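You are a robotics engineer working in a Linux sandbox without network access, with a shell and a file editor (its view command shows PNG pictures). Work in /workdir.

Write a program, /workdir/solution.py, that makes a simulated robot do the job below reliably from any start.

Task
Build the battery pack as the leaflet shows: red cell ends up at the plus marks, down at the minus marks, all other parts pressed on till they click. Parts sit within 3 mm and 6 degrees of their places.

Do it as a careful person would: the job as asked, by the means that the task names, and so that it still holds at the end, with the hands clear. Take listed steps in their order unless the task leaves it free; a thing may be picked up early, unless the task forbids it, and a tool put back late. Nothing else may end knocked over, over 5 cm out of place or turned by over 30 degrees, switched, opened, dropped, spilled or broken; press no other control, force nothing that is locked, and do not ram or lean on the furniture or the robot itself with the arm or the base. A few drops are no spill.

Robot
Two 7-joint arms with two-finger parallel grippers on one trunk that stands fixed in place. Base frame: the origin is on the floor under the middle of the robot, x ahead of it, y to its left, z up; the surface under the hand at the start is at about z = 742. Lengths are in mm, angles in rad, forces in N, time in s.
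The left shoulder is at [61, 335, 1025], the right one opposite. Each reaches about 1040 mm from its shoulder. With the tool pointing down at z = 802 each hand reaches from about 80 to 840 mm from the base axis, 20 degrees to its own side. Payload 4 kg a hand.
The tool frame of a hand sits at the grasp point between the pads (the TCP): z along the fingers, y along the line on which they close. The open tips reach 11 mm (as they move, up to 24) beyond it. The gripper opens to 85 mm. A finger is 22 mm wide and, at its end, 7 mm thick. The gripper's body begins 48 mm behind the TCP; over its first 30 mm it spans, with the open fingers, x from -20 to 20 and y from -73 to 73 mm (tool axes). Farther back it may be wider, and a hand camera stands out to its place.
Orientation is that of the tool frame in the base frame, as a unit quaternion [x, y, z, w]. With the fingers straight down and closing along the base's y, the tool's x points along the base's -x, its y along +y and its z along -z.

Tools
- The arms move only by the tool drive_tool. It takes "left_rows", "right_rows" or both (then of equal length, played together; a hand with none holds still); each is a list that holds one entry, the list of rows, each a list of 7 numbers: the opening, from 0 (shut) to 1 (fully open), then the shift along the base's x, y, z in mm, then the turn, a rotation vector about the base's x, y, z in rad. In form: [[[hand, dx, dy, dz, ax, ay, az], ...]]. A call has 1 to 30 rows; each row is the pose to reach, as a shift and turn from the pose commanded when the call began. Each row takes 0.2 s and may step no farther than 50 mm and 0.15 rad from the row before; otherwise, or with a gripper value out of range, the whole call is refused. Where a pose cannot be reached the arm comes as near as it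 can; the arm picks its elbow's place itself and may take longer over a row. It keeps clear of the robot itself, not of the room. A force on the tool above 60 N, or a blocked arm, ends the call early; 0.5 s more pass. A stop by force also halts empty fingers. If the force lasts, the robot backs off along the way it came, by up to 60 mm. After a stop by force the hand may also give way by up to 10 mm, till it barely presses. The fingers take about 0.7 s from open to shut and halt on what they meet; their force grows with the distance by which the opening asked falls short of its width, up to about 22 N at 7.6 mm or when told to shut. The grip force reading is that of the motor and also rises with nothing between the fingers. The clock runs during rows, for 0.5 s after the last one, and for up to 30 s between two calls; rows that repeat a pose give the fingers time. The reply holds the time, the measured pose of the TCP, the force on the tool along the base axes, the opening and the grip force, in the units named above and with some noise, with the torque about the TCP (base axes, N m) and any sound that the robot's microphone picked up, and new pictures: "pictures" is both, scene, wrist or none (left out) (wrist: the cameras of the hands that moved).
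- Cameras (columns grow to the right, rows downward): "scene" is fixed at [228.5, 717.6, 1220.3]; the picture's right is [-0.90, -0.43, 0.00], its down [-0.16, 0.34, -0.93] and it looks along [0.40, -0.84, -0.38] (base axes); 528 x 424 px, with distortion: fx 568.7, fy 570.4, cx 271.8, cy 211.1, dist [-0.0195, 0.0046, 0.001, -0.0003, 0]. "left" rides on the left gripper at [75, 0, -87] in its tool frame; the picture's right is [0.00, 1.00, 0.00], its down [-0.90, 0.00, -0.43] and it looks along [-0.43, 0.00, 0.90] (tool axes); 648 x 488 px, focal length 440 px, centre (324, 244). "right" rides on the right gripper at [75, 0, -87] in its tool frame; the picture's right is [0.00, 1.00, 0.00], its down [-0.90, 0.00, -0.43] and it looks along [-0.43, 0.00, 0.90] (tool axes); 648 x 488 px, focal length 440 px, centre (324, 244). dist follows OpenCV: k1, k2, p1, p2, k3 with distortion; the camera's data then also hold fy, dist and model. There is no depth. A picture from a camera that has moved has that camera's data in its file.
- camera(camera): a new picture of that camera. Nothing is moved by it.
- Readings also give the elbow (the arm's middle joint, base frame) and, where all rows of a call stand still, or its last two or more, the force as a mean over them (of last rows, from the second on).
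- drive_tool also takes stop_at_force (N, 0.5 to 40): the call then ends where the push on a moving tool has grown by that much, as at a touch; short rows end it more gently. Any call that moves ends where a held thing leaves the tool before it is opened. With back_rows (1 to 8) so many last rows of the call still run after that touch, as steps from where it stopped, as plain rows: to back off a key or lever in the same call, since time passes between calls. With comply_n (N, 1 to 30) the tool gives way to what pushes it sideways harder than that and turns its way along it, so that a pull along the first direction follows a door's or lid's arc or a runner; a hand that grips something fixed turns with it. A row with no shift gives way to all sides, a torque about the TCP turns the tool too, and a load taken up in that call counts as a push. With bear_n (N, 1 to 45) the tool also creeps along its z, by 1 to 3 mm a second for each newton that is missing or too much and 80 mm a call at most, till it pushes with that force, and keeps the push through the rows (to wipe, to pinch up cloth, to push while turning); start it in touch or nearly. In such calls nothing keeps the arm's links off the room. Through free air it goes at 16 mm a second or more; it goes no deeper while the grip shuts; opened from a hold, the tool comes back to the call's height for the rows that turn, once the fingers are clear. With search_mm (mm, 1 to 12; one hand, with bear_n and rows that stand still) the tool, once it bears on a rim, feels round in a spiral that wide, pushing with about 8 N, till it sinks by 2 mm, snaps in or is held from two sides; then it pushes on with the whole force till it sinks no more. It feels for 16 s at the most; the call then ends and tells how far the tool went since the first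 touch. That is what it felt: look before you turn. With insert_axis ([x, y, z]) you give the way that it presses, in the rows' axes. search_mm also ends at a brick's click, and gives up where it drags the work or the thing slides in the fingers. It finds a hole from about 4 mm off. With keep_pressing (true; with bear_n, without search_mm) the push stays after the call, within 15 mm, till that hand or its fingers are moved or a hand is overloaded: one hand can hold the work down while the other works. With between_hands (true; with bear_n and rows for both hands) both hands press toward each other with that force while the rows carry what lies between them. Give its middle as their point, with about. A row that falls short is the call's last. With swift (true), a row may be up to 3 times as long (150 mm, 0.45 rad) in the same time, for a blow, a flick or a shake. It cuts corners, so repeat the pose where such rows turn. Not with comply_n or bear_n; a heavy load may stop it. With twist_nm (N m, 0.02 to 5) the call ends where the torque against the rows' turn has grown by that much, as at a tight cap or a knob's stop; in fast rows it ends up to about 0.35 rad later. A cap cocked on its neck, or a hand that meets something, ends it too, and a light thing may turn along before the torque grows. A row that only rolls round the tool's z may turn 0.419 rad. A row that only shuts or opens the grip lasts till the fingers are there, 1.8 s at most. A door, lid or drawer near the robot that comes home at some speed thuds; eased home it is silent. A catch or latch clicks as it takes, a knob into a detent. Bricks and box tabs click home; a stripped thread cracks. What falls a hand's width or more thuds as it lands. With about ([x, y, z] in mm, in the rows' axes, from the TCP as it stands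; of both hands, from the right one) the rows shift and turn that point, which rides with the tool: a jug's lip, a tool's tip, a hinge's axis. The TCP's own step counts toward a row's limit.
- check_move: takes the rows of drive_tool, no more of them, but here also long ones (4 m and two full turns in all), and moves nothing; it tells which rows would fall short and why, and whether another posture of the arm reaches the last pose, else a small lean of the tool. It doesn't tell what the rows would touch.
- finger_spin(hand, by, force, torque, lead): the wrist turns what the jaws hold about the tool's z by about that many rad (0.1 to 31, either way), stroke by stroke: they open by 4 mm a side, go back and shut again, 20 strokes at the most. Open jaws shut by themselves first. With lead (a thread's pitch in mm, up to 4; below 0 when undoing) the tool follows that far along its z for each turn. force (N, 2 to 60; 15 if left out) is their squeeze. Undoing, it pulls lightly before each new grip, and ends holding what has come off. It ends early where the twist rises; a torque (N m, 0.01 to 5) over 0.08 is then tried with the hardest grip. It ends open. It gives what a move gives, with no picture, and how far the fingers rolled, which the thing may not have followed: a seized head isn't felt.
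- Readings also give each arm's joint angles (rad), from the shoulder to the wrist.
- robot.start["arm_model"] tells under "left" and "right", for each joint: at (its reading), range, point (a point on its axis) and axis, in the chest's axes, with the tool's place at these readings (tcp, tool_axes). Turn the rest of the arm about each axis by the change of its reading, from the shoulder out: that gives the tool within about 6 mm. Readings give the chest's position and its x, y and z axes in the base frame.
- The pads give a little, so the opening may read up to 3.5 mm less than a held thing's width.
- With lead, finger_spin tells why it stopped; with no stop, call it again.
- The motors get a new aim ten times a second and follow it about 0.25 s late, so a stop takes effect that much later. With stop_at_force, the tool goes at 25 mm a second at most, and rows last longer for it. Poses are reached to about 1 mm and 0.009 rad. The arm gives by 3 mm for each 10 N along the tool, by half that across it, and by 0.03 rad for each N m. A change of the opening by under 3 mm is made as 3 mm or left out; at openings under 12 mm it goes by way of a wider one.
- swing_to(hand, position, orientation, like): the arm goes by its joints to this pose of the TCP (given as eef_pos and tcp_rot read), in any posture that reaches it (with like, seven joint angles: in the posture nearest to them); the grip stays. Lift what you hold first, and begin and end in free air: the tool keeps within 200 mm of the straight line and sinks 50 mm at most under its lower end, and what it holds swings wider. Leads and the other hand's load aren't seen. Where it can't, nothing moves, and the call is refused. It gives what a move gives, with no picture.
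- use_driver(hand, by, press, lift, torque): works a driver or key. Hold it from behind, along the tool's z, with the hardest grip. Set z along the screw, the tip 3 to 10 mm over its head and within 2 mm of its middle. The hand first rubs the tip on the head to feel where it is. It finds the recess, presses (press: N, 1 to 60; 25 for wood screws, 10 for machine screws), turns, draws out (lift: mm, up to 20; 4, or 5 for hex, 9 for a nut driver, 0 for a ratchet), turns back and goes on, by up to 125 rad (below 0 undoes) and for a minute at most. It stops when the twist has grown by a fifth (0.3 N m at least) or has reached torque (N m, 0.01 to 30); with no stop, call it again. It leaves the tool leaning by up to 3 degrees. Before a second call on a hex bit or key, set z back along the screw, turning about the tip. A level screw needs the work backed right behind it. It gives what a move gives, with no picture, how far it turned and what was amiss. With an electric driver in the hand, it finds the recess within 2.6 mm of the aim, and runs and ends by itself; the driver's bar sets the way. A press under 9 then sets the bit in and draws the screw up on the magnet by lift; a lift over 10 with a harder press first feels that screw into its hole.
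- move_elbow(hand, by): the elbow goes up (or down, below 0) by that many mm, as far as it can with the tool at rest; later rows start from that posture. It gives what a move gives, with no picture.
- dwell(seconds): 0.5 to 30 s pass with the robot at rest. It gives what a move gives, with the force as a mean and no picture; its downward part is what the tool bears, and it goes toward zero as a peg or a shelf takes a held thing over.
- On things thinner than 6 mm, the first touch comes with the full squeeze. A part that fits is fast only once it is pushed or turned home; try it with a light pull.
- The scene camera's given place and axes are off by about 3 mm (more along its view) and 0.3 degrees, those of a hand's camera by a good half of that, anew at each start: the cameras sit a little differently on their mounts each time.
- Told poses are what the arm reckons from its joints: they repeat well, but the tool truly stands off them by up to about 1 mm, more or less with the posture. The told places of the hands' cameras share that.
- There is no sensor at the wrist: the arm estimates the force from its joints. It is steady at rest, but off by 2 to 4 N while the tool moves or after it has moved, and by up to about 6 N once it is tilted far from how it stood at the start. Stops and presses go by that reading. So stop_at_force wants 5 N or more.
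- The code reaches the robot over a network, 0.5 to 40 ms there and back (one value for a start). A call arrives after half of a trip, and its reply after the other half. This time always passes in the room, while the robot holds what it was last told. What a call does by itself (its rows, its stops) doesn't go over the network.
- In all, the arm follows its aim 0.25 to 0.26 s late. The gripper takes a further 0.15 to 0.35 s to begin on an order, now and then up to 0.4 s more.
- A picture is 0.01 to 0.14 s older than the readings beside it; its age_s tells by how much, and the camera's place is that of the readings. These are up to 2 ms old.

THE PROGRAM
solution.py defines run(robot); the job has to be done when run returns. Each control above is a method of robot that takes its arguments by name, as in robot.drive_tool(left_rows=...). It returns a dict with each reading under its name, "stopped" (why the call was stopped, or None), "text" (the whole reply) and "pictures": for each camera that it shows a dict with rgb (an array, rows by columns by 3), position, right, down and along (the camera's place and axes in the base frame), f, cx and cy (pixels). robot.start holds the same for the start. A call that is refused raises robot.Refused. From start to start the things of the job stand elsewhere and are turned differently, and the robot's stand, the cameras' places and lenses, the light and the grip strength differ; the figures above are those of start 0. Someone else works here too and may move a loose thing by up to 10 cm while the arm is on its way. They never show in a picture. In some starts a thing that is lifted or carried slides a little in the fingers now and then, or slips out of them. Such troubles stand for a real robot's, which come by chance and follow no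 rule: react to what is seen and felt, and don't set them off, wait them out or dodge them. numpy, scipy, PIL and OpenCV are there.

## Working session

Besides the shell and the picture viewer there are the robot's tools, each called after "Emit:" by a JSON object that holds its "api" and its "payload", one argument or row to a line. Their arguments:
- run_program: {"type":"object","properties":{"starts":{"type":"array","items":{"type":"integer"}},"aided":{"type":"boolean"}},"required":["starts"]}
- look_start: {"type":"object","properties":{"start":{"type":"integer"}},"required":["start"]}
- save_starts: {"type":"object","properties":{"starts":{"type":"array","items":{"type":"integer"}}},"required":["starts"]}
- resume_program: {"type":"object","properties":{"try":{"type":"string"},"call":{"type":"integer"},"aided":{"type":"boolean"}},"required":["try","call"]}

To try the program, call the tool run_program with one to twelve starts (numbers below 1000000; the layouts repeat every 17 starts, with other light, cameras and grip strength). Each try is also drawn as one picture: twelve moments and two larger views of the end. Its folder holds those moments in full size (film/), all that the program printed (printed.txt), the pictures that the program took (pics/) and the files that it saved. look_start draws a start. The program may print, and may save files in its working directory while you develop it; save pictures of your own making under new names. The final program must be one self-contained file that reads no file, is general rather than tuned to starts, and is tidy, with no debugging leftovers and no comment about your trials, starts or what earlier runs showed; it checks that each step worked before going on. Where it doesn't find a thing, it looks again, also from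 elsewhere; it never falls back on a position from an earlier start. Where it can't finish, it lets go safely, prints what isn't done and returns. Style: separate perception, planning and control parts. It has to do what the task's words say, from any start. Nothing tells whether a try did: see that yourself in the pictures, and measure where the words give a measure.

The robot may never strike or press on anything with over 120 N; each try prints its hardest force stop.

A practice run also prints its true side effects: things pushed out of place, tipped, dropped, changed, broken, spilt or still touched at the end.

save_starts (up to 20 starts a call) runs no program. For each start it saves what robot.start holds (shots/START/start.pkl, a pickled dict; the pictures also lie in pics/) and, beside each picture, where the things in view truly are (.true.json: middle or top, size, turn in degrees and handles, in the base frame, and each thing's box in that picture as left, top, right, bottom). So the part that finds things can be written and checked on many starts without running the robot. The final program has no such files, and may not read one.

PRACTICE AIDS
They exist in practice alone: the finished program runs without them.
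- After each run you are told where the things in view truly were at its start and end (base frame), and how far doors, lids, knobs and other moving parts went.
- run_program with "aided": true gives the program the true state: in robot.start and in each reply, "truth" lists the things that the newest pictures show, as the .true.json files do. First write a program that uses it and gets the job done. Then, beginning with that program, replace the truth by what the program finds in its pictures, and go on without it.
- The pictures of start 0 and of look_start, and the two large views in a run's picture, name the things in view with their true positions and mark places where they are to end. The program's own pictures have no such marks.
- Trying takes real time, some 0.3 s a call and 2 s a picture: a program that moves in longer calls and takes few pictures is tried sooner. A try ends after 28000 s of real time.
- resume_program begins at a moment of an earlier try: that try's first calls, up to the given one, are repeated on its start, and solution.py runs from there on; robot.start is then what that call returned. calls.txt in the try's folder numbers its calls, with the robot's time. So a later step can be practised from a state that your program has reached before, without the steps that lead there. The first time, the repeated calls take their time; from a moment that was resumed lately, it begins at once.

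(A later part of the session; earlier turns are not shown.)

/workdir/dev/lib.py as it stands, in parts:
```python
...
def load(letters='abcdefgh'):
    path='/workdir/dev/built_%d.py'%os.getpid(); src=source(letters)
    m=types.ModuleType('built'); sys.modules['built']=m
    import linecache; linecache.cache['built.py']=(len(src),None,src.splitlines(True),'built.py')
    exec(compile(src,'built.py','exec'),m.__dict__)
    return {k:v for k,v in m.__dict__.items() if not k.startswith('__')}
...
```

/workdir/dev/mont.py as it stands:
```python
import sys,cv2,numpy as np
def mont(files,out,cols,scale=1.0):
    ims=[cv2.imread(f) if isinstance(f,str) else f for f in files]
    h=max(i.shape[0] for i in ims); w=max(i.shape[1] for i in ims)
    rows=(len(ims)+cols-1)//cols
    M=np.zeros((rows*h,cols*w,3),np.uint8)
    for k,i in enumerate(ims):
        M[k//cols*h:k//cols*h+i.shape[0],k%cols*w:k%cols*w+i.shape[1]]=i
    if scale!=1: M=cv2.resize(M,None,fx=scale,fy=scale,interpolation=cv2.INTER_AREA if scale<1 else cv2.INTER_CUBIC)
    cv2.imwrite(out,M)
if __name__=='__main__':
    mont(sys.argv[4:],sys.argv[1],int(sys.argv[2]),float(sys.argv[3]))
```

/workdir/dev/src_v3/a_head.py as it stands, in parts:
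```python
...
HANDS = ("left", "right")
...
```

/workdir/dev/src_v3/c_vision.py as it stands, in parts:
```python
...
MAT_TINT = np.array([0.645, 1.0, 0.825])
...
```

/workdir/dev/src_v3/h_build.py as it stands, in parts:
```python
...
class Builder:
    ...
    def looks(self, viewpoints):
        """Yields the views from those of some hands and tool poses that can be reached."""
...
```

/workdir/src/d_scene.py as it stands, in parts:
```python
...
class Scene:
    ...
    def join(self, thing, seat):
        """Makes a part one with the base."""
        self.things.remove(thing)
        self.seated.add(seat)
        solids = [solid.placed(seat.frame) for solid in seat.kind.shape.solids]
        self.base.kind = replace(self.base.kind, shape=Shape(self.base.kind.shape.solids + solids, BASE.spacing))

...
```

```bash
cd /workdir; ls runs/033_start32 runs/033_start32/pics | head -40; python - <<'E'
import pickle,numpy as np
D=pickle.load(open('runs/033_start31/view001.pkl','rb')); print(D['room'],D['gains'])
E
head -40 runs/033_start32/log.txt | cut -c1-150; python dev/mont.py dev/m1.png 4 0.55 $(ls runs/033_start31/pics/*.png | head -8) $(ls runs/033_start32/pics/*.png | head -8)
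```

```text
runs/033_start32:
calls.txt
film
film.png
log.txt
pics
printed.txt
solution.py

runs/033_start32/pics:
000_left.json
000_left.png
000_right.json
000_right.png
000_scene.json
000_scene.png
004_left.json
004_left.png
007_left.json
007_left.png
009_left.json
009_left.png
013_right.json
013_right.png
016_right.json
016_right.png
018_right.json
018_right.png
020_right.json
020_right.png
(array([ 510., -478.]), array([1030.,   22.]), array([[ 5.99965471e-03,  9.99982002e-01,  2.33097387e-06,
         9.18184414e+02],
       [-9.99982002e-01,  5.99965470e-03,  3.03688519e-06,
        -2.03504718e+02],
       [ 3.02284550e-06, -2.34915218e-06,  1.00000000e+00,
         7.42012406e+02],
       [ 0.00000000e+00,  0.00000000e+00,  0.00000000e+00,
         1.00000000e+00]])) [1. 1. 1.]
    call 13.5  []
    call 15.8  []
    call 18.9  []
    call 23.6  []
    call 27.8  []
    call 31.5  []
    call 34.1  []
    call 37.2  []
    call 38.9  []
dig holder 11 [812. -17. 808.] 0.23
dig rack 1 [624.  76. 742.] 0.74
dig stand 0 None 0.0
dig cell 25 [637. 209. 775.] 0.93
dig cell 25 [684.  50. 781.] 0.92
dig cell 25 [643.  50. 781.] 0.91
dig cell 25 [584.  99. 781.] 0.83
dig cell 25 [624.  99. 781.] 0.82
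dig cell 25 [327. -39. 775.] 0.96
dig link 13 [790.  44. 795.] 0.18
dig fuse 11 [787. -66. 772.] -0.04
dig cap 11 [799.  68. 800.] 0.79
found base [ 547. -205.  783.] up [-0.  0.  1.]
found rack [625.  76. 752.] up [-0. -0.  1.]
found cell [604.  51. 781.] up [-0. -0.  1.]
found cell [637. 209. 775.] up [0. 0. 1.]
found cell [684.  50. 781.] up [ 0. -0.  1.]
found cell [643.  50. 781.] up [ 0. -0. -1.]
found cell [584.  99. 781.] up [-0. -0. -1.]
found cell [624.  98. 781.] up [-0. -0. -1.]
found cell [327. -39. 775.] up [ 0. -0.  1.]
found module [ 671. -134.  750.] up [0. 0. 1.]
found cap [797.  83. 800.] up [0.83 0.54 0.15]
    call 69.7  []
    call 70.5  []
    call 71.3  []
    call 72.1  []
    call 72.9  []
    call 73.7  []
    call 74.5  []
PLAN a cell with its red end up [604.  51. 781.] left seats 12.9 5
```

View /workdir/dev/m1.png

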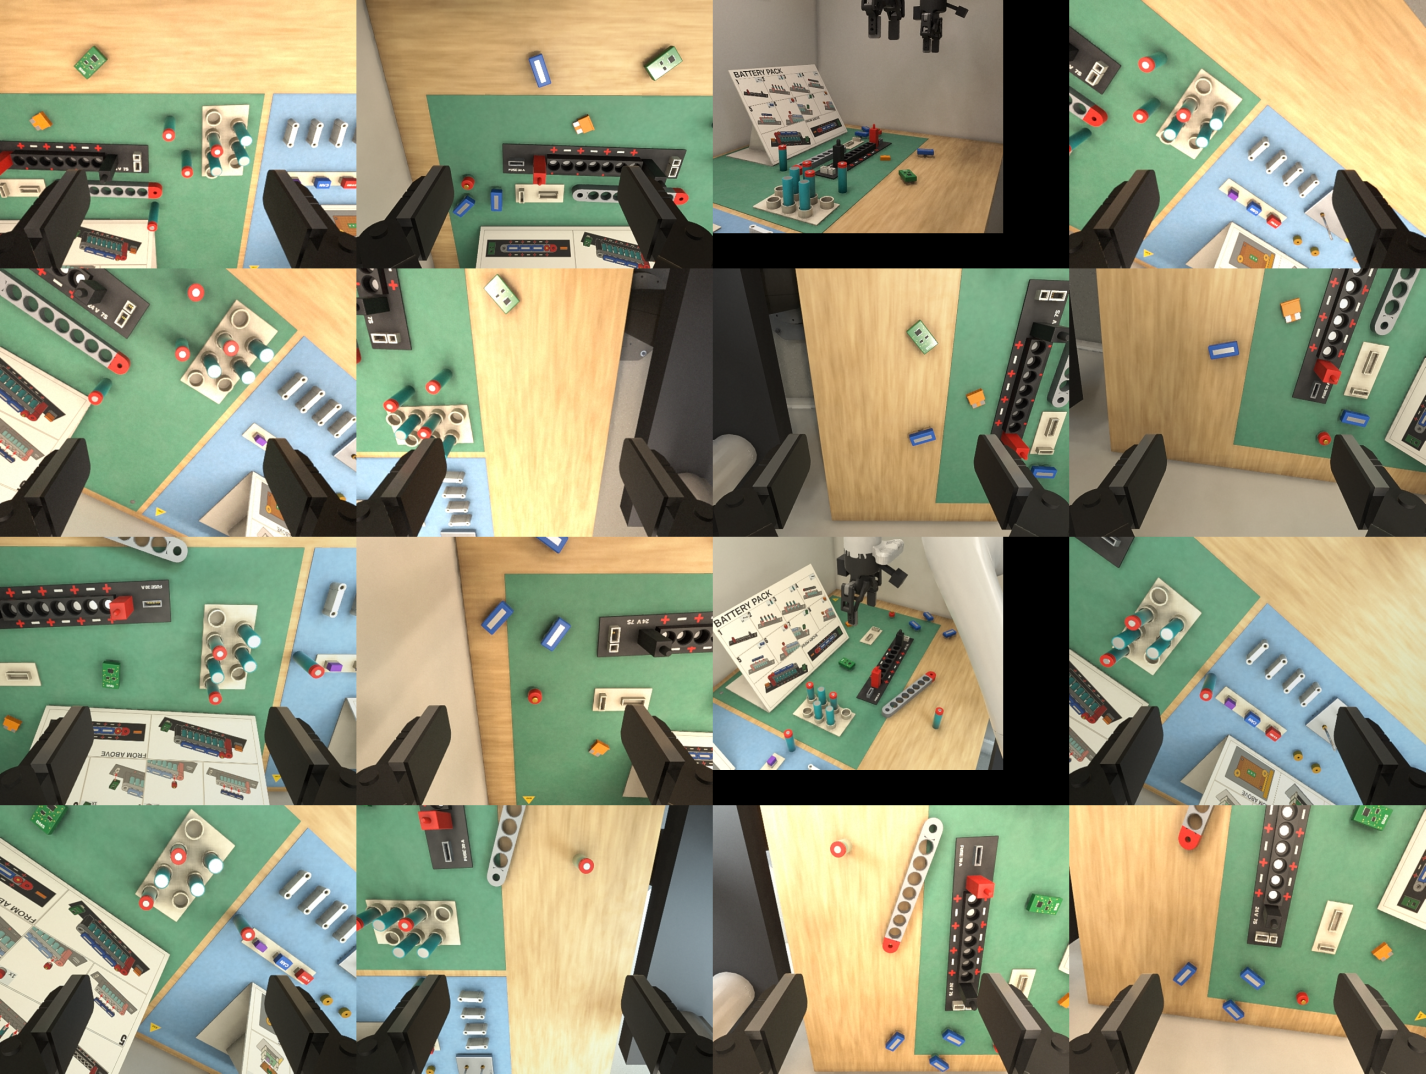

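Emit:
{"api": "save_starts", "payload": {
  "starts": [100,101,102,103,104,105,106,107,108,109,110,111,112,113,114,115,116,117,118,119]
}}

```text
shots/100: start.pkl, pics/000_scene.true.json, pics/000_right.true.json, pics/000_left.true.json
shots/101: start.pkl, pics/000_scene.true.json, pics/000_right.true.json, pics/000_left.true.json
shots/102: start.pkl, pics/000_scene.true.json, pics/000_right.true.json, pics/000_left.true.json
shots/103: start.pkl, pics/000_scene.true.json, pics/000_right.true.json, pics/000_left.true.json
shots/104: start.pkl, pics/000_scene.true.json, pics/000_right.true.json, pics/000_left.true.json
shots/105: start.pkl, pics/000_scene.true.json, pics/000_right.true.json, pics/000_left.true.json
shots/106: start.pkl, pics/000_scene.true.json, pics/000_right.true.json, pics/000_left.true.json
shots/107: start.pkl, pics/000_scene.true.json, pics/000_right.true.json, pics/000_left.true.json
shots/108: start.pkl, pics/000_scene.true.json, pics/000_right.true.json, pics/000_left.true.json
shots/109: start.pkl, pics/000_scene.true.json, pics/000_right.true.json, pics/000_left.true.json
shots/110: start.pkl, pics/000_scene.true.json, pics/000_right.true.json, pics/000_left.true.json
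shots/111: start.pkl, pics/000_scene.true.json, pics/000_right.true.json, pics/000_left.true.json
shots/112: start.pkl, pics/000_scene.true.json, pics/000_right.true.json, pics/000_left.true.json
shots/113: start.pkl, pics/000_scene.true.json, pics/000_right.true.json, pics/000_left.true.json
shots/114: start.pkl, pics/000_scene.true.json, pics/000_right.true.json, pics/000_left.true.json
shots/115: start.pkl, pics/000_scene.true.json, pics/000_right.true.json, pics/000_left.true.json
shots/116: start.pkl, pics/000_scene.true.json, pics/000_right.true.json, pics/000_left.true.json
shots/117: start.pkl, pics/000_scene.true.json, pics/000_right.true.json, pics/000_left.true.json
shots/118: start.pkl, pics/000_scene.true.json, pics/000_right.true.json, pics/000_left.true.json
shots/119: start.pkl, pics/000_scene.true.json, pics/000_right.true.json, pics/000_left.true.json
```

```bash
cd /workdir; cat dev/x_survey.py; cat dev/dall.sh; cat dev/d5.py | head -60; cat dev/sv.py; cat runs/033_start31/pics/004_left.json | head -c 900
```

```text
import pickle
def run(robot):
    rig=Rig(robot); arms={h:Arm(robot.start,h) for h in HANDS}; data=[]
    def keep(h,pic): data.append(dict(hand=h,pic=pic,tool=rig.tool(h),width=rig.width(h),truth=rig.reading.get('truth')))
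    for h in HANDS: keep(h,robot.start['pictures'][h])
    def go(h,T):
        q,ok=arms[h].solve(T[None]); w=rig.swing(h,T,q[0]); w and print(w)
        rig.drive(h,pictures='wrist'); keep(h,rig.reading['pictures'][h])
    go('right',tool_down((290,-330,1100),-70))
    for p,yaw,pitch in (((480,170,1080),40,0),((630,70,1070),35,0),((400,-20,1080),90,0),((290,330,1100),70,0)): go('left',tool_down(p,yaw,pitch))
    for p,yaw,pitch in (((400,-80,1080),-90,0),((500,-250,1080),-80,0),((670,-290,1070),-40,0),((610,-70,1070),-25,0)): go('right',tool_down(p,yaw,pitch))
    pickle.dump(data,open('survey.pkl','wb'))
cd /workdir; export OMP_NUM_THREADS=1 OPENBLAS_NUM_THREADS=1
(python dev/d1.py -v 0 1 2 3 4 5 6 7 8 > /tmp/a.txt & python dev/d1.py -v 9 10 11 12 13 14 15 16 > /tmp/b.txt; wait); cat /tmp/a.txt /tmp/b.txt > /tmp/all.txt; grep -E '^==|^   ' /tmp/all.txt | grep -v 'leaflet err \[ *[2-5]\.'
from lib import *
from d3 import classes
ims=[]
for s in (6,9,16):
    views,th,cams=survey(s); t=[t for t in th if t['name']=='cell rack'][0]; T=shift(*t['centre'])@turn('z',t['yaw'])@shift(z=-10)
    sc=Scene(views)
    f=fit_edges(RACK,T,views,[3,3,.3,.004,.004,.05],sc.bodies()); print(s,f.found,f.length,paint_score(RACK,T[None],views))
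    for v in [v for v in views if v.inside(v.project(T[:3,3])[0],30)][:2]:
        b=around(v,T[:3,3],240,240); ims+=[draw(v,[(RACK,T)],2,b),cv2.resize(classes(v)[b[1]:b[3],b[0]:b[2]],None,fx=2,fy=2)]
mont(ims,'dev/m1.png',4)
from ov import *
ims=[]
for r in sys.argv[1:]:
    for d in pickle.load(open(f'runs/{r}/survey.pkl','rb')): ims.append(np.ascontiguousarray(d['pic']['rgb'][...,::-1]))
mont(ims,'dev/m1.png',5,0.6)
{"position": [422.8, 121.3, 1169.6], "right": [-0.6442, 0.7649, 0.0002], "down": [0.6914, 0.5822, 0.4277], "along": [0.327, 0.2756, -0.9039], "f": 439.8, "cx": 324.0, "cy": 244.0, "age_s": 0.051}
```

Emit:
{"api": "save_starts", "payload": {
  "starts": [120,121,122,123,124,125,126,127,128,129,130,131,132,133,134,135,136,137,138,139]
}}

```text
shots/120: start.pkl, pics/000_scene.true.json, pics/000_right.true.json, pics/000_left.true.json
shots/121: start.pkl, pics/000_scene.true.json, pics/000_right.true.json, pics/000_left.true.json
shots/122: start.pkl, pics/000_scene.true.json, pics/000_right.true.json, pics/000_left.true.json
shots/123: start.pkl, pics/000_scene.true.json, pics/000_right.true.json, pics/000_left.true.json
shots/124: start.pkl, pics/000_scene.true.json, pics/000_right.true.json, pics/000_left.true.json
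shots/125: start.pkl, pics/000_scene.true.json, pics/000_right.true.json, pics/000_left.true.json
shots/126: start.pkl, pics/000_scene.true.json, pics/000_right.true.json, pics/000_left.true.json
shots/127: start.pkl, pics/000_scene.true.json, pics/000_right.true.json, pics/000_left.true.json
shots/128: start.pkl, pics/000_scene.true.json, pics/000_right.true.json, pics/000_left.true.json
shots/129: start.pkl, pics/000_scene.true.json, pics/000_right.true.json, pics/000_left.true.json
shots/130: start.pkl, pics/000_scene.true.json, pics/000_right.true.json, pics/000_left.true.json
shots/131: start.pkl, pics/000_scene.true.json, pics/000_right.true.json, pics/000_left.true.json
shots/132: start.pkl, pics/000_scene.true.json, pics/000_right.true.json, pics/000_left.true.json
shots/133: start.pkl, pics/000_scene.true.json, pics/000_right.true.json, pics/000_left.true.json
shots/134: start.pkl, pics/000_scene.true.json, pics/000_right.true.json, pics/000_left.true.json
shots/135: start.pkl, pics/000_scene.true.json, pics/000_right.true.json, pics/000_left.true.json
shots/136: start.pkl, pics/000_scene.true.json, pics/000_right.true.json, pics/000_left.true.json
shots/137: start.pkl, pics/000_scene.true.json, pics/000_right.true.json, pics/000_left.true.json
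shots/138: start.pkl, pics/000_scene.true.json, pics/000_right.true.json, pics/000_left.true.json
shots/139: start.pkl, pics/000_scene.true.json, pics/000_right.true.json, pics/000_left.true.json
```

Emit:
{"api": "save_starts", "payload": {
  "starts": [140,141,142,143,144,145,146,147,148,149,150,151,152,153,154,155,156,157,158,159]
}}

```text
shots/140: start.pkl, pics/000_scene.true.json, pics/000_right.true.json, pics/000_left.true.json
shots/141: start.pkl, pics/000_scene.true.json, pics/000_right.true.json, pics/000_left.true.json
shots/142: start.pkl, pics/000_scene.true.json, pics/000_right.true.json, pics/000_left.true.json
shots/143: start.pkl, pics/000_scene.true.json, pics/000_right.true.json, pics/000_left.true.json
shots/144: start.pkl, pics/000_scene.true.json, pics/000_right.true.json, pics/000_left.true.json
shots/145: start.pkl, pics/000_scene.true.json, pics/000_right.true.json, pics/000_left.true.json
shots/146: start.pkl, pics/000_scene.true.json, pics/000_right.true.json, pics/000_left.true.json
shots/147: start.pkl, pics/000_scene.true.json, pics/000_right.true.json, pics/000_left.true.json
shots/148: start.pkl, pics/000_scene.true.json, pics/000_right.true.json, pics/000_left.true.json
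shots/149: start.pkl, pics/000_scene.true.json, pics/000_right.true.json, pics/000_left.true.json
shots/150: start.pkl, pics/000_scene.true.json, pics/000_right.true.json, pics/000_left.true.json
shots/151: start.pkl, pics/000_scene.true.json, pics/000_right.true.json, pics/000_left.true.json
shots/152: start.pkl, pics/000_scene.true.json, pics/000_right.true.json, pics/000_left.true.json
shots/153: start.pkl, pics/000_scene.true.json, pics/000_right.true.json, pics/000_left.true.json
shots/154: start.pkl, pics/000_scene.true.json, pics/000_right.true.json, pics/000_left.true.json
shots/155: start.pkl, pics/000_scene.true.json, pics/000_right.true.json, pics/000_left.true.json
shots/156: start.pkl, pics/000_scene.true.json, pics/000_right.true.json, pics/000_left.true.json
shots/157: start.pkl, pics/000_scene.true.json, pics/000_right.true.json, pics/000_left.true.json
shots/158: start.pkl, pics/000_scene.true.json, pics/000_right.true.json, pics/000_left.true.json
shots/159: start.pkl, pics/000_scene.true.json, pics/000_right.true.json, pics/000_left.true.json
```

```bash
cd /workdir; cat dev/d1.py; cat > dev/wb.py <<'E'
from lib import *
def tint(rgb):
    p=cv2.GaussianBlur(rgb.astype(np.float32)/255,(0,0),1.5)[::4,::4].reshape(-1,3); p=p[(p.min(1)>0.12)&(p.max(1)<0.97)]
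    r=p/p[:,1:2]; g=r[(r[:,0]<0.92)&(r[:,2]<1.05)]
    if len(g)<500: return None
    H,a,b=np.histogram2d(g[:,0],g[:,2],(np.arange(.3,.93,.02),np.arange(.4,1.06,.02))); H=cv2.GaussianBlur(H,(0,0),1); i,j=np.unravel_index(H.argmax(),H.shape)
    m=(abs(r[:,0]-a[i]-.01)<.05)&(abs(r[:,2]-b[j]-.01)<.05)
    return np.median(r[m],0)[[0,2]],m.sum()/19764,np.median(p[m,1])
R=[]
for s in list(range(17))+list(range(100,160)):
    st=pickle.load(open(f'shots/{s}/start.pkl','rb'))
    for h in HANDS:
        t=tint(st['pictures'][h]['rgb']); 
        if t: R.append([s,h=='left',*t[0],t[1],t[2]])
        else: print(s,h,'none')
R=np.array(R); print(np.percentile(R[:,2:],[0,2,10,50,90,98,100],axis=0))
for k in (2,3,5): print(R[np.argsort(R[:,k])[[0,1,2,3,-4,-3,-2,-1]]])
print(np.corrcoef(R[:,2],R[:,3]))
E
python dev/wb.py
```

```text
from lib import *
NAMES={'battery pack base':'base','teal battery cell':'cell','upper cell holder':'holder','blue cell link':'link','red terminal cap':'cap','green protection module':'module','orange blade fuse':'fuse','cell rack':'rack','leaflet':'leaflet','fuse stand':'stand'}
def compare(sc,th):
    out=[]
    for t in th:
        n=NAMES.get(t['name'])
        if not n: continue
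        if n=='leaflet':
            e=sc.room.fixtures[2][1][:2,3]-t['centre'][:2]
            if np.linalg.norm(e)>3: out.append(f'leaflet err {e}')
            continue
        c=[x for x in sc.all(n) if x.frame is not None]
        if not c: out.append(f'MISSING {n} {t["centre"]}'); continue
        mid=lambda x: x.middle if n!='leaflet' else carry(x.frame,np.array([[0,0,133.]]))[0]
        x=min(c,key=lambda x:np.linalg.norm(mid(x)-t['centre'])); e=mid(x)-t['centre']
        tilt=np.degrees(np.arccos(np.clip(x.frame[2,2],-1,1)))
        yaw=(np.degrees(np.arctan2(x.frame[1,0],x.frame[0,0]))-t['yaw']+180)%360-180
        if n in('module','rack','stand','holder','base') and abs(yaw)>4: out.append(f'{n} YAW {yaw:.0f}')
        if np.linalg.norm(e)>3.5 or abs(tilt-t['tilt'])>4: out.append(f'{n} {t["centre"]} err {e} tilt {tilt:.0f}/{t["tilt"]}')
    return out
if __name__=='__main__':
    verbose='-v' in sys.argv
    if not verbose: sys.modules['built'].LOG=lambda *a:None
    for s in [int(a) for a in sys.argv[1:] if a!='-v']:
        views,th,cams=survey(s); t0=time.time(); sc=Scene(views); sc.search(views,sc.things)
        print('==',s,sc.room.mat_low,sc.room.mat_high,'lost',[t.kind.name for t in sc.things if t.frame is None],round(time.time()-t0,1))
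        for l in compare(sc,th): print('   ',l)
        pickle.dump([(t.kind.name,t.frame) for t in sc.things],open(f'data/sc{s}.pkl','wb'))
7 left none
117 left none
123 left none
126 left none
135 left none
144 left none
150 left none
151 left none
[[0.6  0.71 0.   0.42]
 [0.61 0.76 0.12 0.45]
 [0.63 0.78 0.17 0.51]
 [0.66 0.82 0.27 0.59]
 [0.69 0.87 0.36 0.67]
 [0.72 0.89 0.43 0.71]
 [0.88 1.01 0.5  0.75]]
[[143.     1.     0.6    0.88   0.21   0.66]
 [ 16.     0.     0.6    0.85   0.24   0.54]
 [  3.     0.     0.61   0.87   0.28   0.56]
 [140.     1.     0.61   0.86   0.15   0.5 ]
 [  9.     1.     0.71   0.8    0.35   0.56]
 [136.     1.     0.72   0.77   0.23   0.67]
 [137.     0.     0.81   0.71   0.35   0.64]
 [149.     0.     0.88   1.01   0.27   0.71]]
[[137.     0.     0.81   0.71   0.35   0.64]
 [155.     1.     0.71   0.75   0.16   0.54]
 [121.     1.     0.66   0.76   0.14   0.55]
 [  4.     1.     0.68   0.76   0.17   0.42]
 [103.     1.     0.63   0.89   0.31   0.53]
 [112.     0.     0.63   0.9    0.32   0.59]
 [157.     1.     0.63   0.9    0.19   0.75]
 [149.     0.     0.88   1.01   0.27   0.71]]
[[  2.     1.     0.64   0.8    0.15   0.42]
 [  4.     1.     0.68   0.76   0.17   0.42]
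 [  2.     0.     0.66   0.8    0.17   0.45]
 [115.     1.     0.63   0.81   0.02   0.45]
 [149.     0.     0.88   1.01   0.27   0.71]
 [114.     0.     0.7    0.78   0.27   0.72]
 [114.     1.     0.67   0.8    0.3    0.72]
 [157.     1.     0.63   0.9    0.19   0.75]]
[[ 1.  -0.2]
 [-0.2  1. ]]
```

```bash
cd /workdir; python dev/mont.py dev/m1.png 4 0.55 shots/137/pics/000_right.png shots/149/pics/000_right.png shots/136/pics/000_left.png shots/157/pics/000_left.png shots/114/pics/000_right.png shots/117/pics/000_left.png shots/123/pics/000_left.png shots/115/pics/000_left.png shots/155/pics/000_left.png shots/143/pics/000_left.png shots/150/pics/000_left.png shots/151/pics/000_left.png; cat >> dev/wb.py <<'E'
for r in (31,32):
    for f in sorted(glob.glob(f'runs/033_start{r}/pics/*_[lr]*.png'))[:9]: print(r,f[-13:],tint(cv2.imread(f)[...,::-1]))
E
python dev/wb.py | tail -18
```

```text
31 /000_left.png (array([0.72, 0.75], dtype=float32), np.float64(0.2259158065168994), np.float32(0.68318915))
31 000_right.png (array([0.69, 0.77], dtype=float32), np.float64(0.24817850637522768), np.float32(0.5917829))
31 /004_left.png (array([0.72, 0.75], dtype=float32), np.float64(0.1960635498886865), np.float32(0.6974271))
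31 /006_left.png (array([0.73, 0.76], dtype=float32), np.float64(0.29300748836267965), np.float32(0.67722404))
31 /009_left.png (array([0.73, 0.76], dtype=float32), np.float64(0.13812993321190042), np.float32(0.7706187))
31 013_right.png (array([0.7 , 0.77], dtype=float32), np.float64(0.15396680833839305), np.float32(0.6058557))
31 015_right.png (array([0.69, 0.76], dtype=float32), np.float64(0.20380489779396882), np.float32(0.55000687))
31 018_right.png (array([0.69, 0.76], dtype=float32), np.float64(0.2607771706132362), np.float32(0.4987748))
31 020_right.png (array([0.69, 0.77], dtype=float32), np.float64(0.4191459218781623), np.float32(0.57872796))
32 /000_left.png (array([0.68, 0.77], dtype=float32), np.float64(0.35073871685893543), np.float32(0.61577964))
32 000_right.png (array([0.73, 0.73], dtype=float32), np.float64(0.32351750657761585), np.float32(0.6052828))
32 /004_left.png (array([0.67, 0.77], dtype=float32), np.float64(0.1725359239020441), np.float32(0.58162695))
32 /007_left.png (array([0.68, 0.76], dtype=float32), np.float64(0.21579639749038657), np.float32(0.61438817))
32 /009_left.png (array([0.68, 0.77], dtype=float32), np.float64(0.16246711192066382), np.float32(0.63987404))
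32 013_right.png (array([0.74, 0.75], dtype=float32), np.float64(0.23092491398502327), np.float32(0.779915))
32 016_right.png (array([0.73, 0.73], dtype=float32), np.float64(0.2900222626998583), np.float32(0.64605176))
32 018_right.png (array([0.72, 0.72], dtype=float32), np.float64(0.35595021250758957), np.float32(0.59375745))
32 020_right.png (array([0.72, 0.72], dtype=float32), np.float64(0.36075693179518314), np.float32(0.53784657))
```

View /workdir/dev/m1.png

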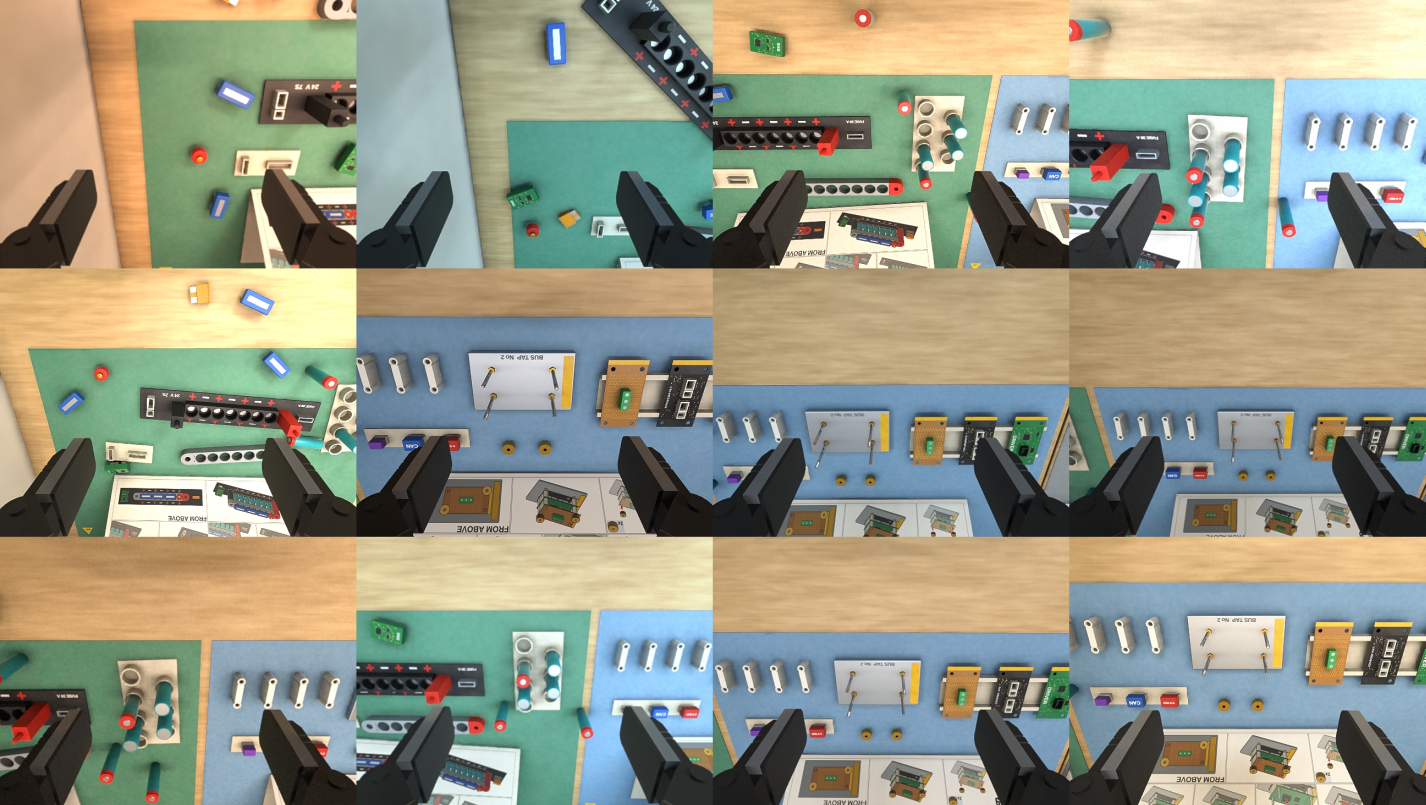

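Emit:
{"api": "save_starts", "payload": {
  "starts": [160,161,162,163,164,165,166,167,168,169,170,171,172,173,174,175,176,177,178,179]
}}

```text
shots/160: start.pkl, pics/000_scene.true.json, pics/000_right.true.json, pics/000_left.true.json
shots/161: start.pkl, pics/000_scene.true.json, pics/000_right.true.json, pics/000_left.true.json
shots/162: start.pkl, pics/000_scene.true.json, pics/000_right.true.json, pics/000_left.true.json
shots/163: start.pkl, pics/000_scene.true.json, pics/000_right.true.json, pics/000_left.true.json
shots/164: start.pkl, pics/000_scene.true.json, pics/000_right.true.json, pics/000_left.true.json
shots/165: start.pkl, pics/000_scene.true.json, pics/000_right.true.json, pics/000_left.true.json
shots/166: start.pkl, pics/000_scene.true.json, pics/000_right.true.json, pics/000_left.true.json
shots/167: start.pkl, pics/000_scene.true.json, pics/000_right.true.json, pics/000_left.true.json
shots/168: start.pkl, pics/000_scene.true.json, pics/000_right.true.json, pics/000_left.true.json
shots/169: start.pkl, pics/000_scene.true.json, pics/000_right.true.json, pics/000_left.true.json
shots/170: start.pkl, pics/000_scene.true.json, pics/000_right.true.json, pics/000_left.true.json
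shots/171: start.pkl, pics/000_scene.true.json, pics/000_right.true.json, pics/000_left.true.json
shots/172: start.pkl, pics/000_scene.true.json, pics/000_right.true.json, pics/000_left.true.json
shots/173: start.pkl, pics/000_scene.true.json, pics/000_right.true.json, pics/000_left.true.json
shots/174: start.pkl, pics/000_scene.true.json, pics/000_right.true.json, pics/000_left.true.json
shots/175: start.pkl, pics/000_scene.true.json, pics/000_right.true.json, pics/000_left.true.json
shots/176: start.pkl, pics/000_scene.true.json, pics/000_right.true.json, pics/000_left.true.json
shots/177: start.pkl, pics/000_scene.true.json, pics/000_right.true.json, pics/000_left.true.json
shots/178: start.pkl, pics/000_scene.true.json, pics/000_right.true.json, pics/000_left.true.json
shots/179: start.pkl, pics/000_scene.true.json, pics/000_right.true.json, pics/000_left.true.json
```

Emit:
{"api": "save_starts", "payload": {
  "starts": [180,181,182,183,184,185,186,187,188,189,190,191,192,193,194,195,196,197,198,199]
}}

```text
shots/180: start.pkl, pics/000_scene.true.json, pics/000_right.true.json, pics/000_left.true.json
shots/181: start.pkl, pics/000_scene.true.json, pics/000_right.true.json, pics/000_left.true.json
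shots/182: start.pkl, pics/000_scene.true.json, pics/000_right.true.json, pics/000_left.true.json
shots/183: start.pkl, pics/000_scene.true.json, pics/000_right.true.json, pics/000_left.true.json
shots/184: start.pkl, pics/000_scene.true.json, pics/000_right.true.json, pics/000_left.true.json
shots/185: start.pkl, pics/000_scene.true.json, pics/000_right.true.json, pics/000_left.true.json
shots/186: start.pkl, pics/000_scene.true.json, pics/000_right.true.json, pics/000_left.true.json
shots/187: start.pkl, pics/000_scene.true.json, pics/000_right.true.json, pics/000_left.true.json
shots/188: start.pkl, pics/000_scene.true.json, pics/000_right.true.json, pics/000_left.true.json
shots/189: start.pkl, pics/000_scene.true.json, pics/000_right.true.json, pics/000_left.true.json
shots/190: start.pkl, pics/000_scene.true.json, pics/000_right.true.json, pics/000_left.true.json
shots/191: start.pkl, pics/000_scene.true.json, pics/000_right.true.json, pics/000_left.true.json
shots/192: start.pkl, pics/000_scene.true.json, pics/000_right.true.json, pics/000_left.true.json
shots/193: start.pkl, pics/000_scene.true.json, pics/000_right.true.json, pics/000_left.true.json
shots/194: start.pkl, pics/000_scene.true.json, pics/000_right.true.json, pics/000_left.true.json
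shots/195: start.pkl, pics/000_scene.true.json, pics/000_right.true.json, pics/000_left.true.json
shots/196: start.pkl, pics/000_scene.true.json, pics/000_right.true.json, pics/000_left.true.json
shots/197: start.pkl, pics/000_scene.true.json, pics/000_right.true.json, pics/000_left.true.json
shots/198: start.pkl, pics/000_scene.true.json, pics/000_right.true.json, pics/000_left.true.json
shots/199: start.pkl, pics/000_scene.true.json, pics/000_right.true.json, pics/000_left.true.json
```

Emit:
{"api": "save_starts", "payload": {
  "starts": [200,201,202,203,204,205,206,207,208,209,210,211,212,213,214,215,216,217,218,219]
}}

```text
shots/200: start.pkl, pics/000_scene.true.json, pics/000_right.true.json, pics/000_left.true.json
shots/201: start.pkl, pics/000_scene.true.json, pics/000_right.true.json, pics/000_left.true.json
shots/202: start.pkl, pics/000_scene.true.json, pics/000_right.true.json, pics/000_left.true.json
shots/203: start.pkl, pics/000_scene.true.json, pics/000_right.true.json, pics/000_left.true.json
shots/204: start.pkl, pics/000_scene.true.json, pics/000_right.true.json, pics/000_left.true.json
shots/205: start.pkl, pics/000_scene.true.json, pics/000_right.true.json, pics/000_left.true.json
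shots/206: start.pkl, pics/000_scene.true.json, pics/000_right.true.json, pics/000_left.true.json
shots/207: start.pkl, pics/000_scene.true.json, pics/000_right.true.json, pics/000_left.true.json
shots/208: start.pkl, pics/000_scene.true.json, pics/000_right.true.json, pics/000_left.true.json
shots/209: start.pkl, pics/000_scene.true.json, pics/000_right.true.json, pics/000_left.true.json
shots/210: start.pkl, pics/000_scene.true.json, pics/000_right.true.json, pics/000_left.true.json
shots/211: start.pkl, pics/000_scene.true.json, pics/000_right.true.json, pics/000_left.true.json
shots/212: start.pkl, pics/000_scene.true.json, pics/000_right.true.json, pics/000_left.true.json
shots/213: start.pkl, pics/000_scene.true.json, pics/000_right.true.json, pics/000_left.true.json
shots/214: start.pkl, pics/000_scene.true.json, pics/000_right.true.json, pics/000_left.true.json
shots/215: start.pkl, pics/000_scene.true.json, pics/000_right.true.json, pics/000_left.true.json
shots/216: start.pkl, pics/000_scene.true.json, pics/000_right.true.json, pics/000_left.true.json
shots/217: start.pkl, pics/000_scene.true.json, pics/000_right.true.json, pics/000_left.true.json
shots/218: start.pkl, pics/000_scene.true.json, pics/000_right.true.json, pics/000_left.true.json
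shots/219: start.pkl, pics/000_scene.true.json, pics/000_right.true.json, pics/000_left.true.json
```

Emit:
{"api": "save_starts", "payload": {
  "starts": [220,221,222,223,224,225,226,227,228,229,230,231,232,233,234,235,236,237,238,239]
}}

```text
shots/220: start.pkl, pics/000_scene.true.json, pics/000_right.true.json, pics/000_left.true.json
shots/221: start.pkl, pics/000_scene.true.json, pics/000_right.true.json, pics/000_left.true.json
shots/222: start.pkl, pics/000_scene.true.json, pics/000_right.true.json, pics/000_left.true.json
shots/223: start.pkl, pics/000_scene.true.json, pics/000_right.true.json, pics/000_left.true.json
shots/224: start.pkl, pics/000_scene.true.json, pics/000_right.true.json, pics/000_left.true.json
shots/225: start.pkl, pics/000_scene.true.json, pics/000_right.true.json, pics/000_left.true.json
shots/226: start.pkl, pics/000_scene.true.json, pics/000_right.true.json, pics/000_left.true.json
shots/227: start.pkl, pics/000_scene.true.json, pics/000_right.true.json, pics/000_left.true.json
shots/228: start.pkl, pics/000_scene.true.json, pics/000_right.true.json, pics/000_left.true.json
shots/229: start.pkl, pics/000_scene.true.json, pics/000_right.true.json, pics/000_left.true.json
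shots/230: start.pkl, pics/000_scene.true.json, pics/000_right.true.json, pics/000_left.true.json
shots/231: start.pkl, pics/000_scene.true.json, pics/000_right.true.json, pics/000_left.true.json
shots/232: start.pkl, pics/000_scene.true.json, pics/000_right.true.json, pics/000_left.true.json
shots/233: start.pkl, pics/000_scene.true.json, pics/000_right.true.json, pics/000_left.true.json
shots/234: start.pkl, pics/000_scene.true.json, pics/000_right.true.json, pics/000_left.true.json
shots/235: start.pkl, pics/000_scene.true.json, pics/000_right.true.json, pics/000_left.true.json
shots/236: start.pkl, pics/000_scene.true.json, pics/000_right.true.json, pics/000_left.true.json
shots/237: start.pkl, pics/000_scene.true.json, pics/000_right.true.json, pics/000_left.true.json
shots/238: start.pkl, pics/000_scene.true.json, pics/000_right.true.json, pics/000_left.true.json
shots/239: start.pkl, pics/000_scene.true.json, pics/000_right.true.json, pics/000_left.true.json
```

```bash
cd /workdir; cat > dev/wb.py <<'E'
"""appearance of the hand cameras at the saved starts"""
from lib import *
R=[]
for s in sorted(map(int,os.listdir('shots'))):
    st=pickle.load(open(f'shots/{s}/start.pkl','rb'))
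    for h in HANDS:
        rgb=st['pictures'][h]['rgb'].astype(np.float32)/255
        p=cv2.resize(rgb,None,fx=.25,fy=.25,interpolation=cv2.INTER_AREA).reshape(-1,3)+.004
        off=np.log(p/p[:,1:2]/MAT_TINT); m=(abs(off[:,0]+off[:,2])<.2)&(abs(off[:,0]-off[:,2])<.8)&(p[:,1]>.2)
        if m.mean()<.05: continue
        o=np.median(off[m],0); g=rgb.mean(2); M=cv2.erode(cv2.resize(m.reshape(122,162).astype(np.uint8),(648,488),interpolation=cv2.INTER_NEAREST),np.ones((15,15),np.uint8))>0
        noise=1.48*np.median(abs(g-cv2.GaussianBlur(g,(0,0),3))[M])*255 if M.any() else 0
        gr=lambda x:np.hypot(*np.gradient(x)); a=gr(cv2.GaussianBlur(g,(0,0),.5)); b=gr(cv2.GaussianBlur(g,(0,0),2.5)); k=a>np.percentile(a,99.3)
        R.append([s,h=='left',o[0]+o[2],o[0]-o[2],np.median(p[m,1]),noise,np.median(a[k]/b[k]),(rgb.min(2)>.97).mean(),m.mean()])
R=np.array(R); np.save('data/looks.npy',R); print('start left magenta warm bright noise sharp white share'); print(np.percentile(R[:,2:],[0,1,5,50,95,99,100],axis=0))
for k,n in ((2,'magenta'),(3,'warm'),(4,'bright'),(5,'noise'),(6,'sharp')): print(n,' '.join('%d%s:%.2f'%(r[0],'rl'[int(r[1])],r[k]) for r in R[np.argsort(R[:,k])[[0,1,2,3,4,-5,-4,-3,-2,-1]]]))
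E
python dev/wb.py
```

```text
start left magenta warm bright noise sharp white share
[[-0.06 -0.26  0.42  0.98  2.26  0.    0.13]
 [-0.05 -0.13  0.44  1.06  2.37  0.    0.13]
 [-0.03 -0.09  0.5   1.11  2.54  0.    0.16]
 [ 0.02  0.03  0.6   1.55  3.45  0.    0.29]
 [ 0.07  0.13  0.69  2.48  4.45  0.04  0.41]
 [ 0.09  0.2   0.74  2.68  4.6   0.07  0.49]
 [ 0.14  0.37  0.79  2.76  4.85  0.09  0.53]]
magenta 113r:-0.06 149r:-0.06 121l:-0.05 182l:-0.05 209l:-0.04 132r:0.09 15l:0.09 169r:0.09 221r:0.10 15r:0.14
warm 149r:-0.26 196r:-0.18 143l:-0.13 189l:-0.13 3r:-0.11 136l:0.18 155l:0.20 204l:0.22 210r:0.25 137r:0.37
bright 2l:0.42 4l:0.42 189l:0.43 185r:0.44 2r:0.45 203l:0.74 167r:0.74 157l:0.75 168l:0.75 216l:0.79
noise 154r:0.98 185r:1.02 227r:1.06 119l:1.06 3l:1.06 199l:2.67 13r:2.68 189r:2.74 214l:2.74 183r:2.76
sharp 108l:2.26 154r:2.32 8l:2.36 233r:2.37 117r:2.39 111l:4.60 172l:4.60 164r:4.62 237l:4.72 11l:4.85
```

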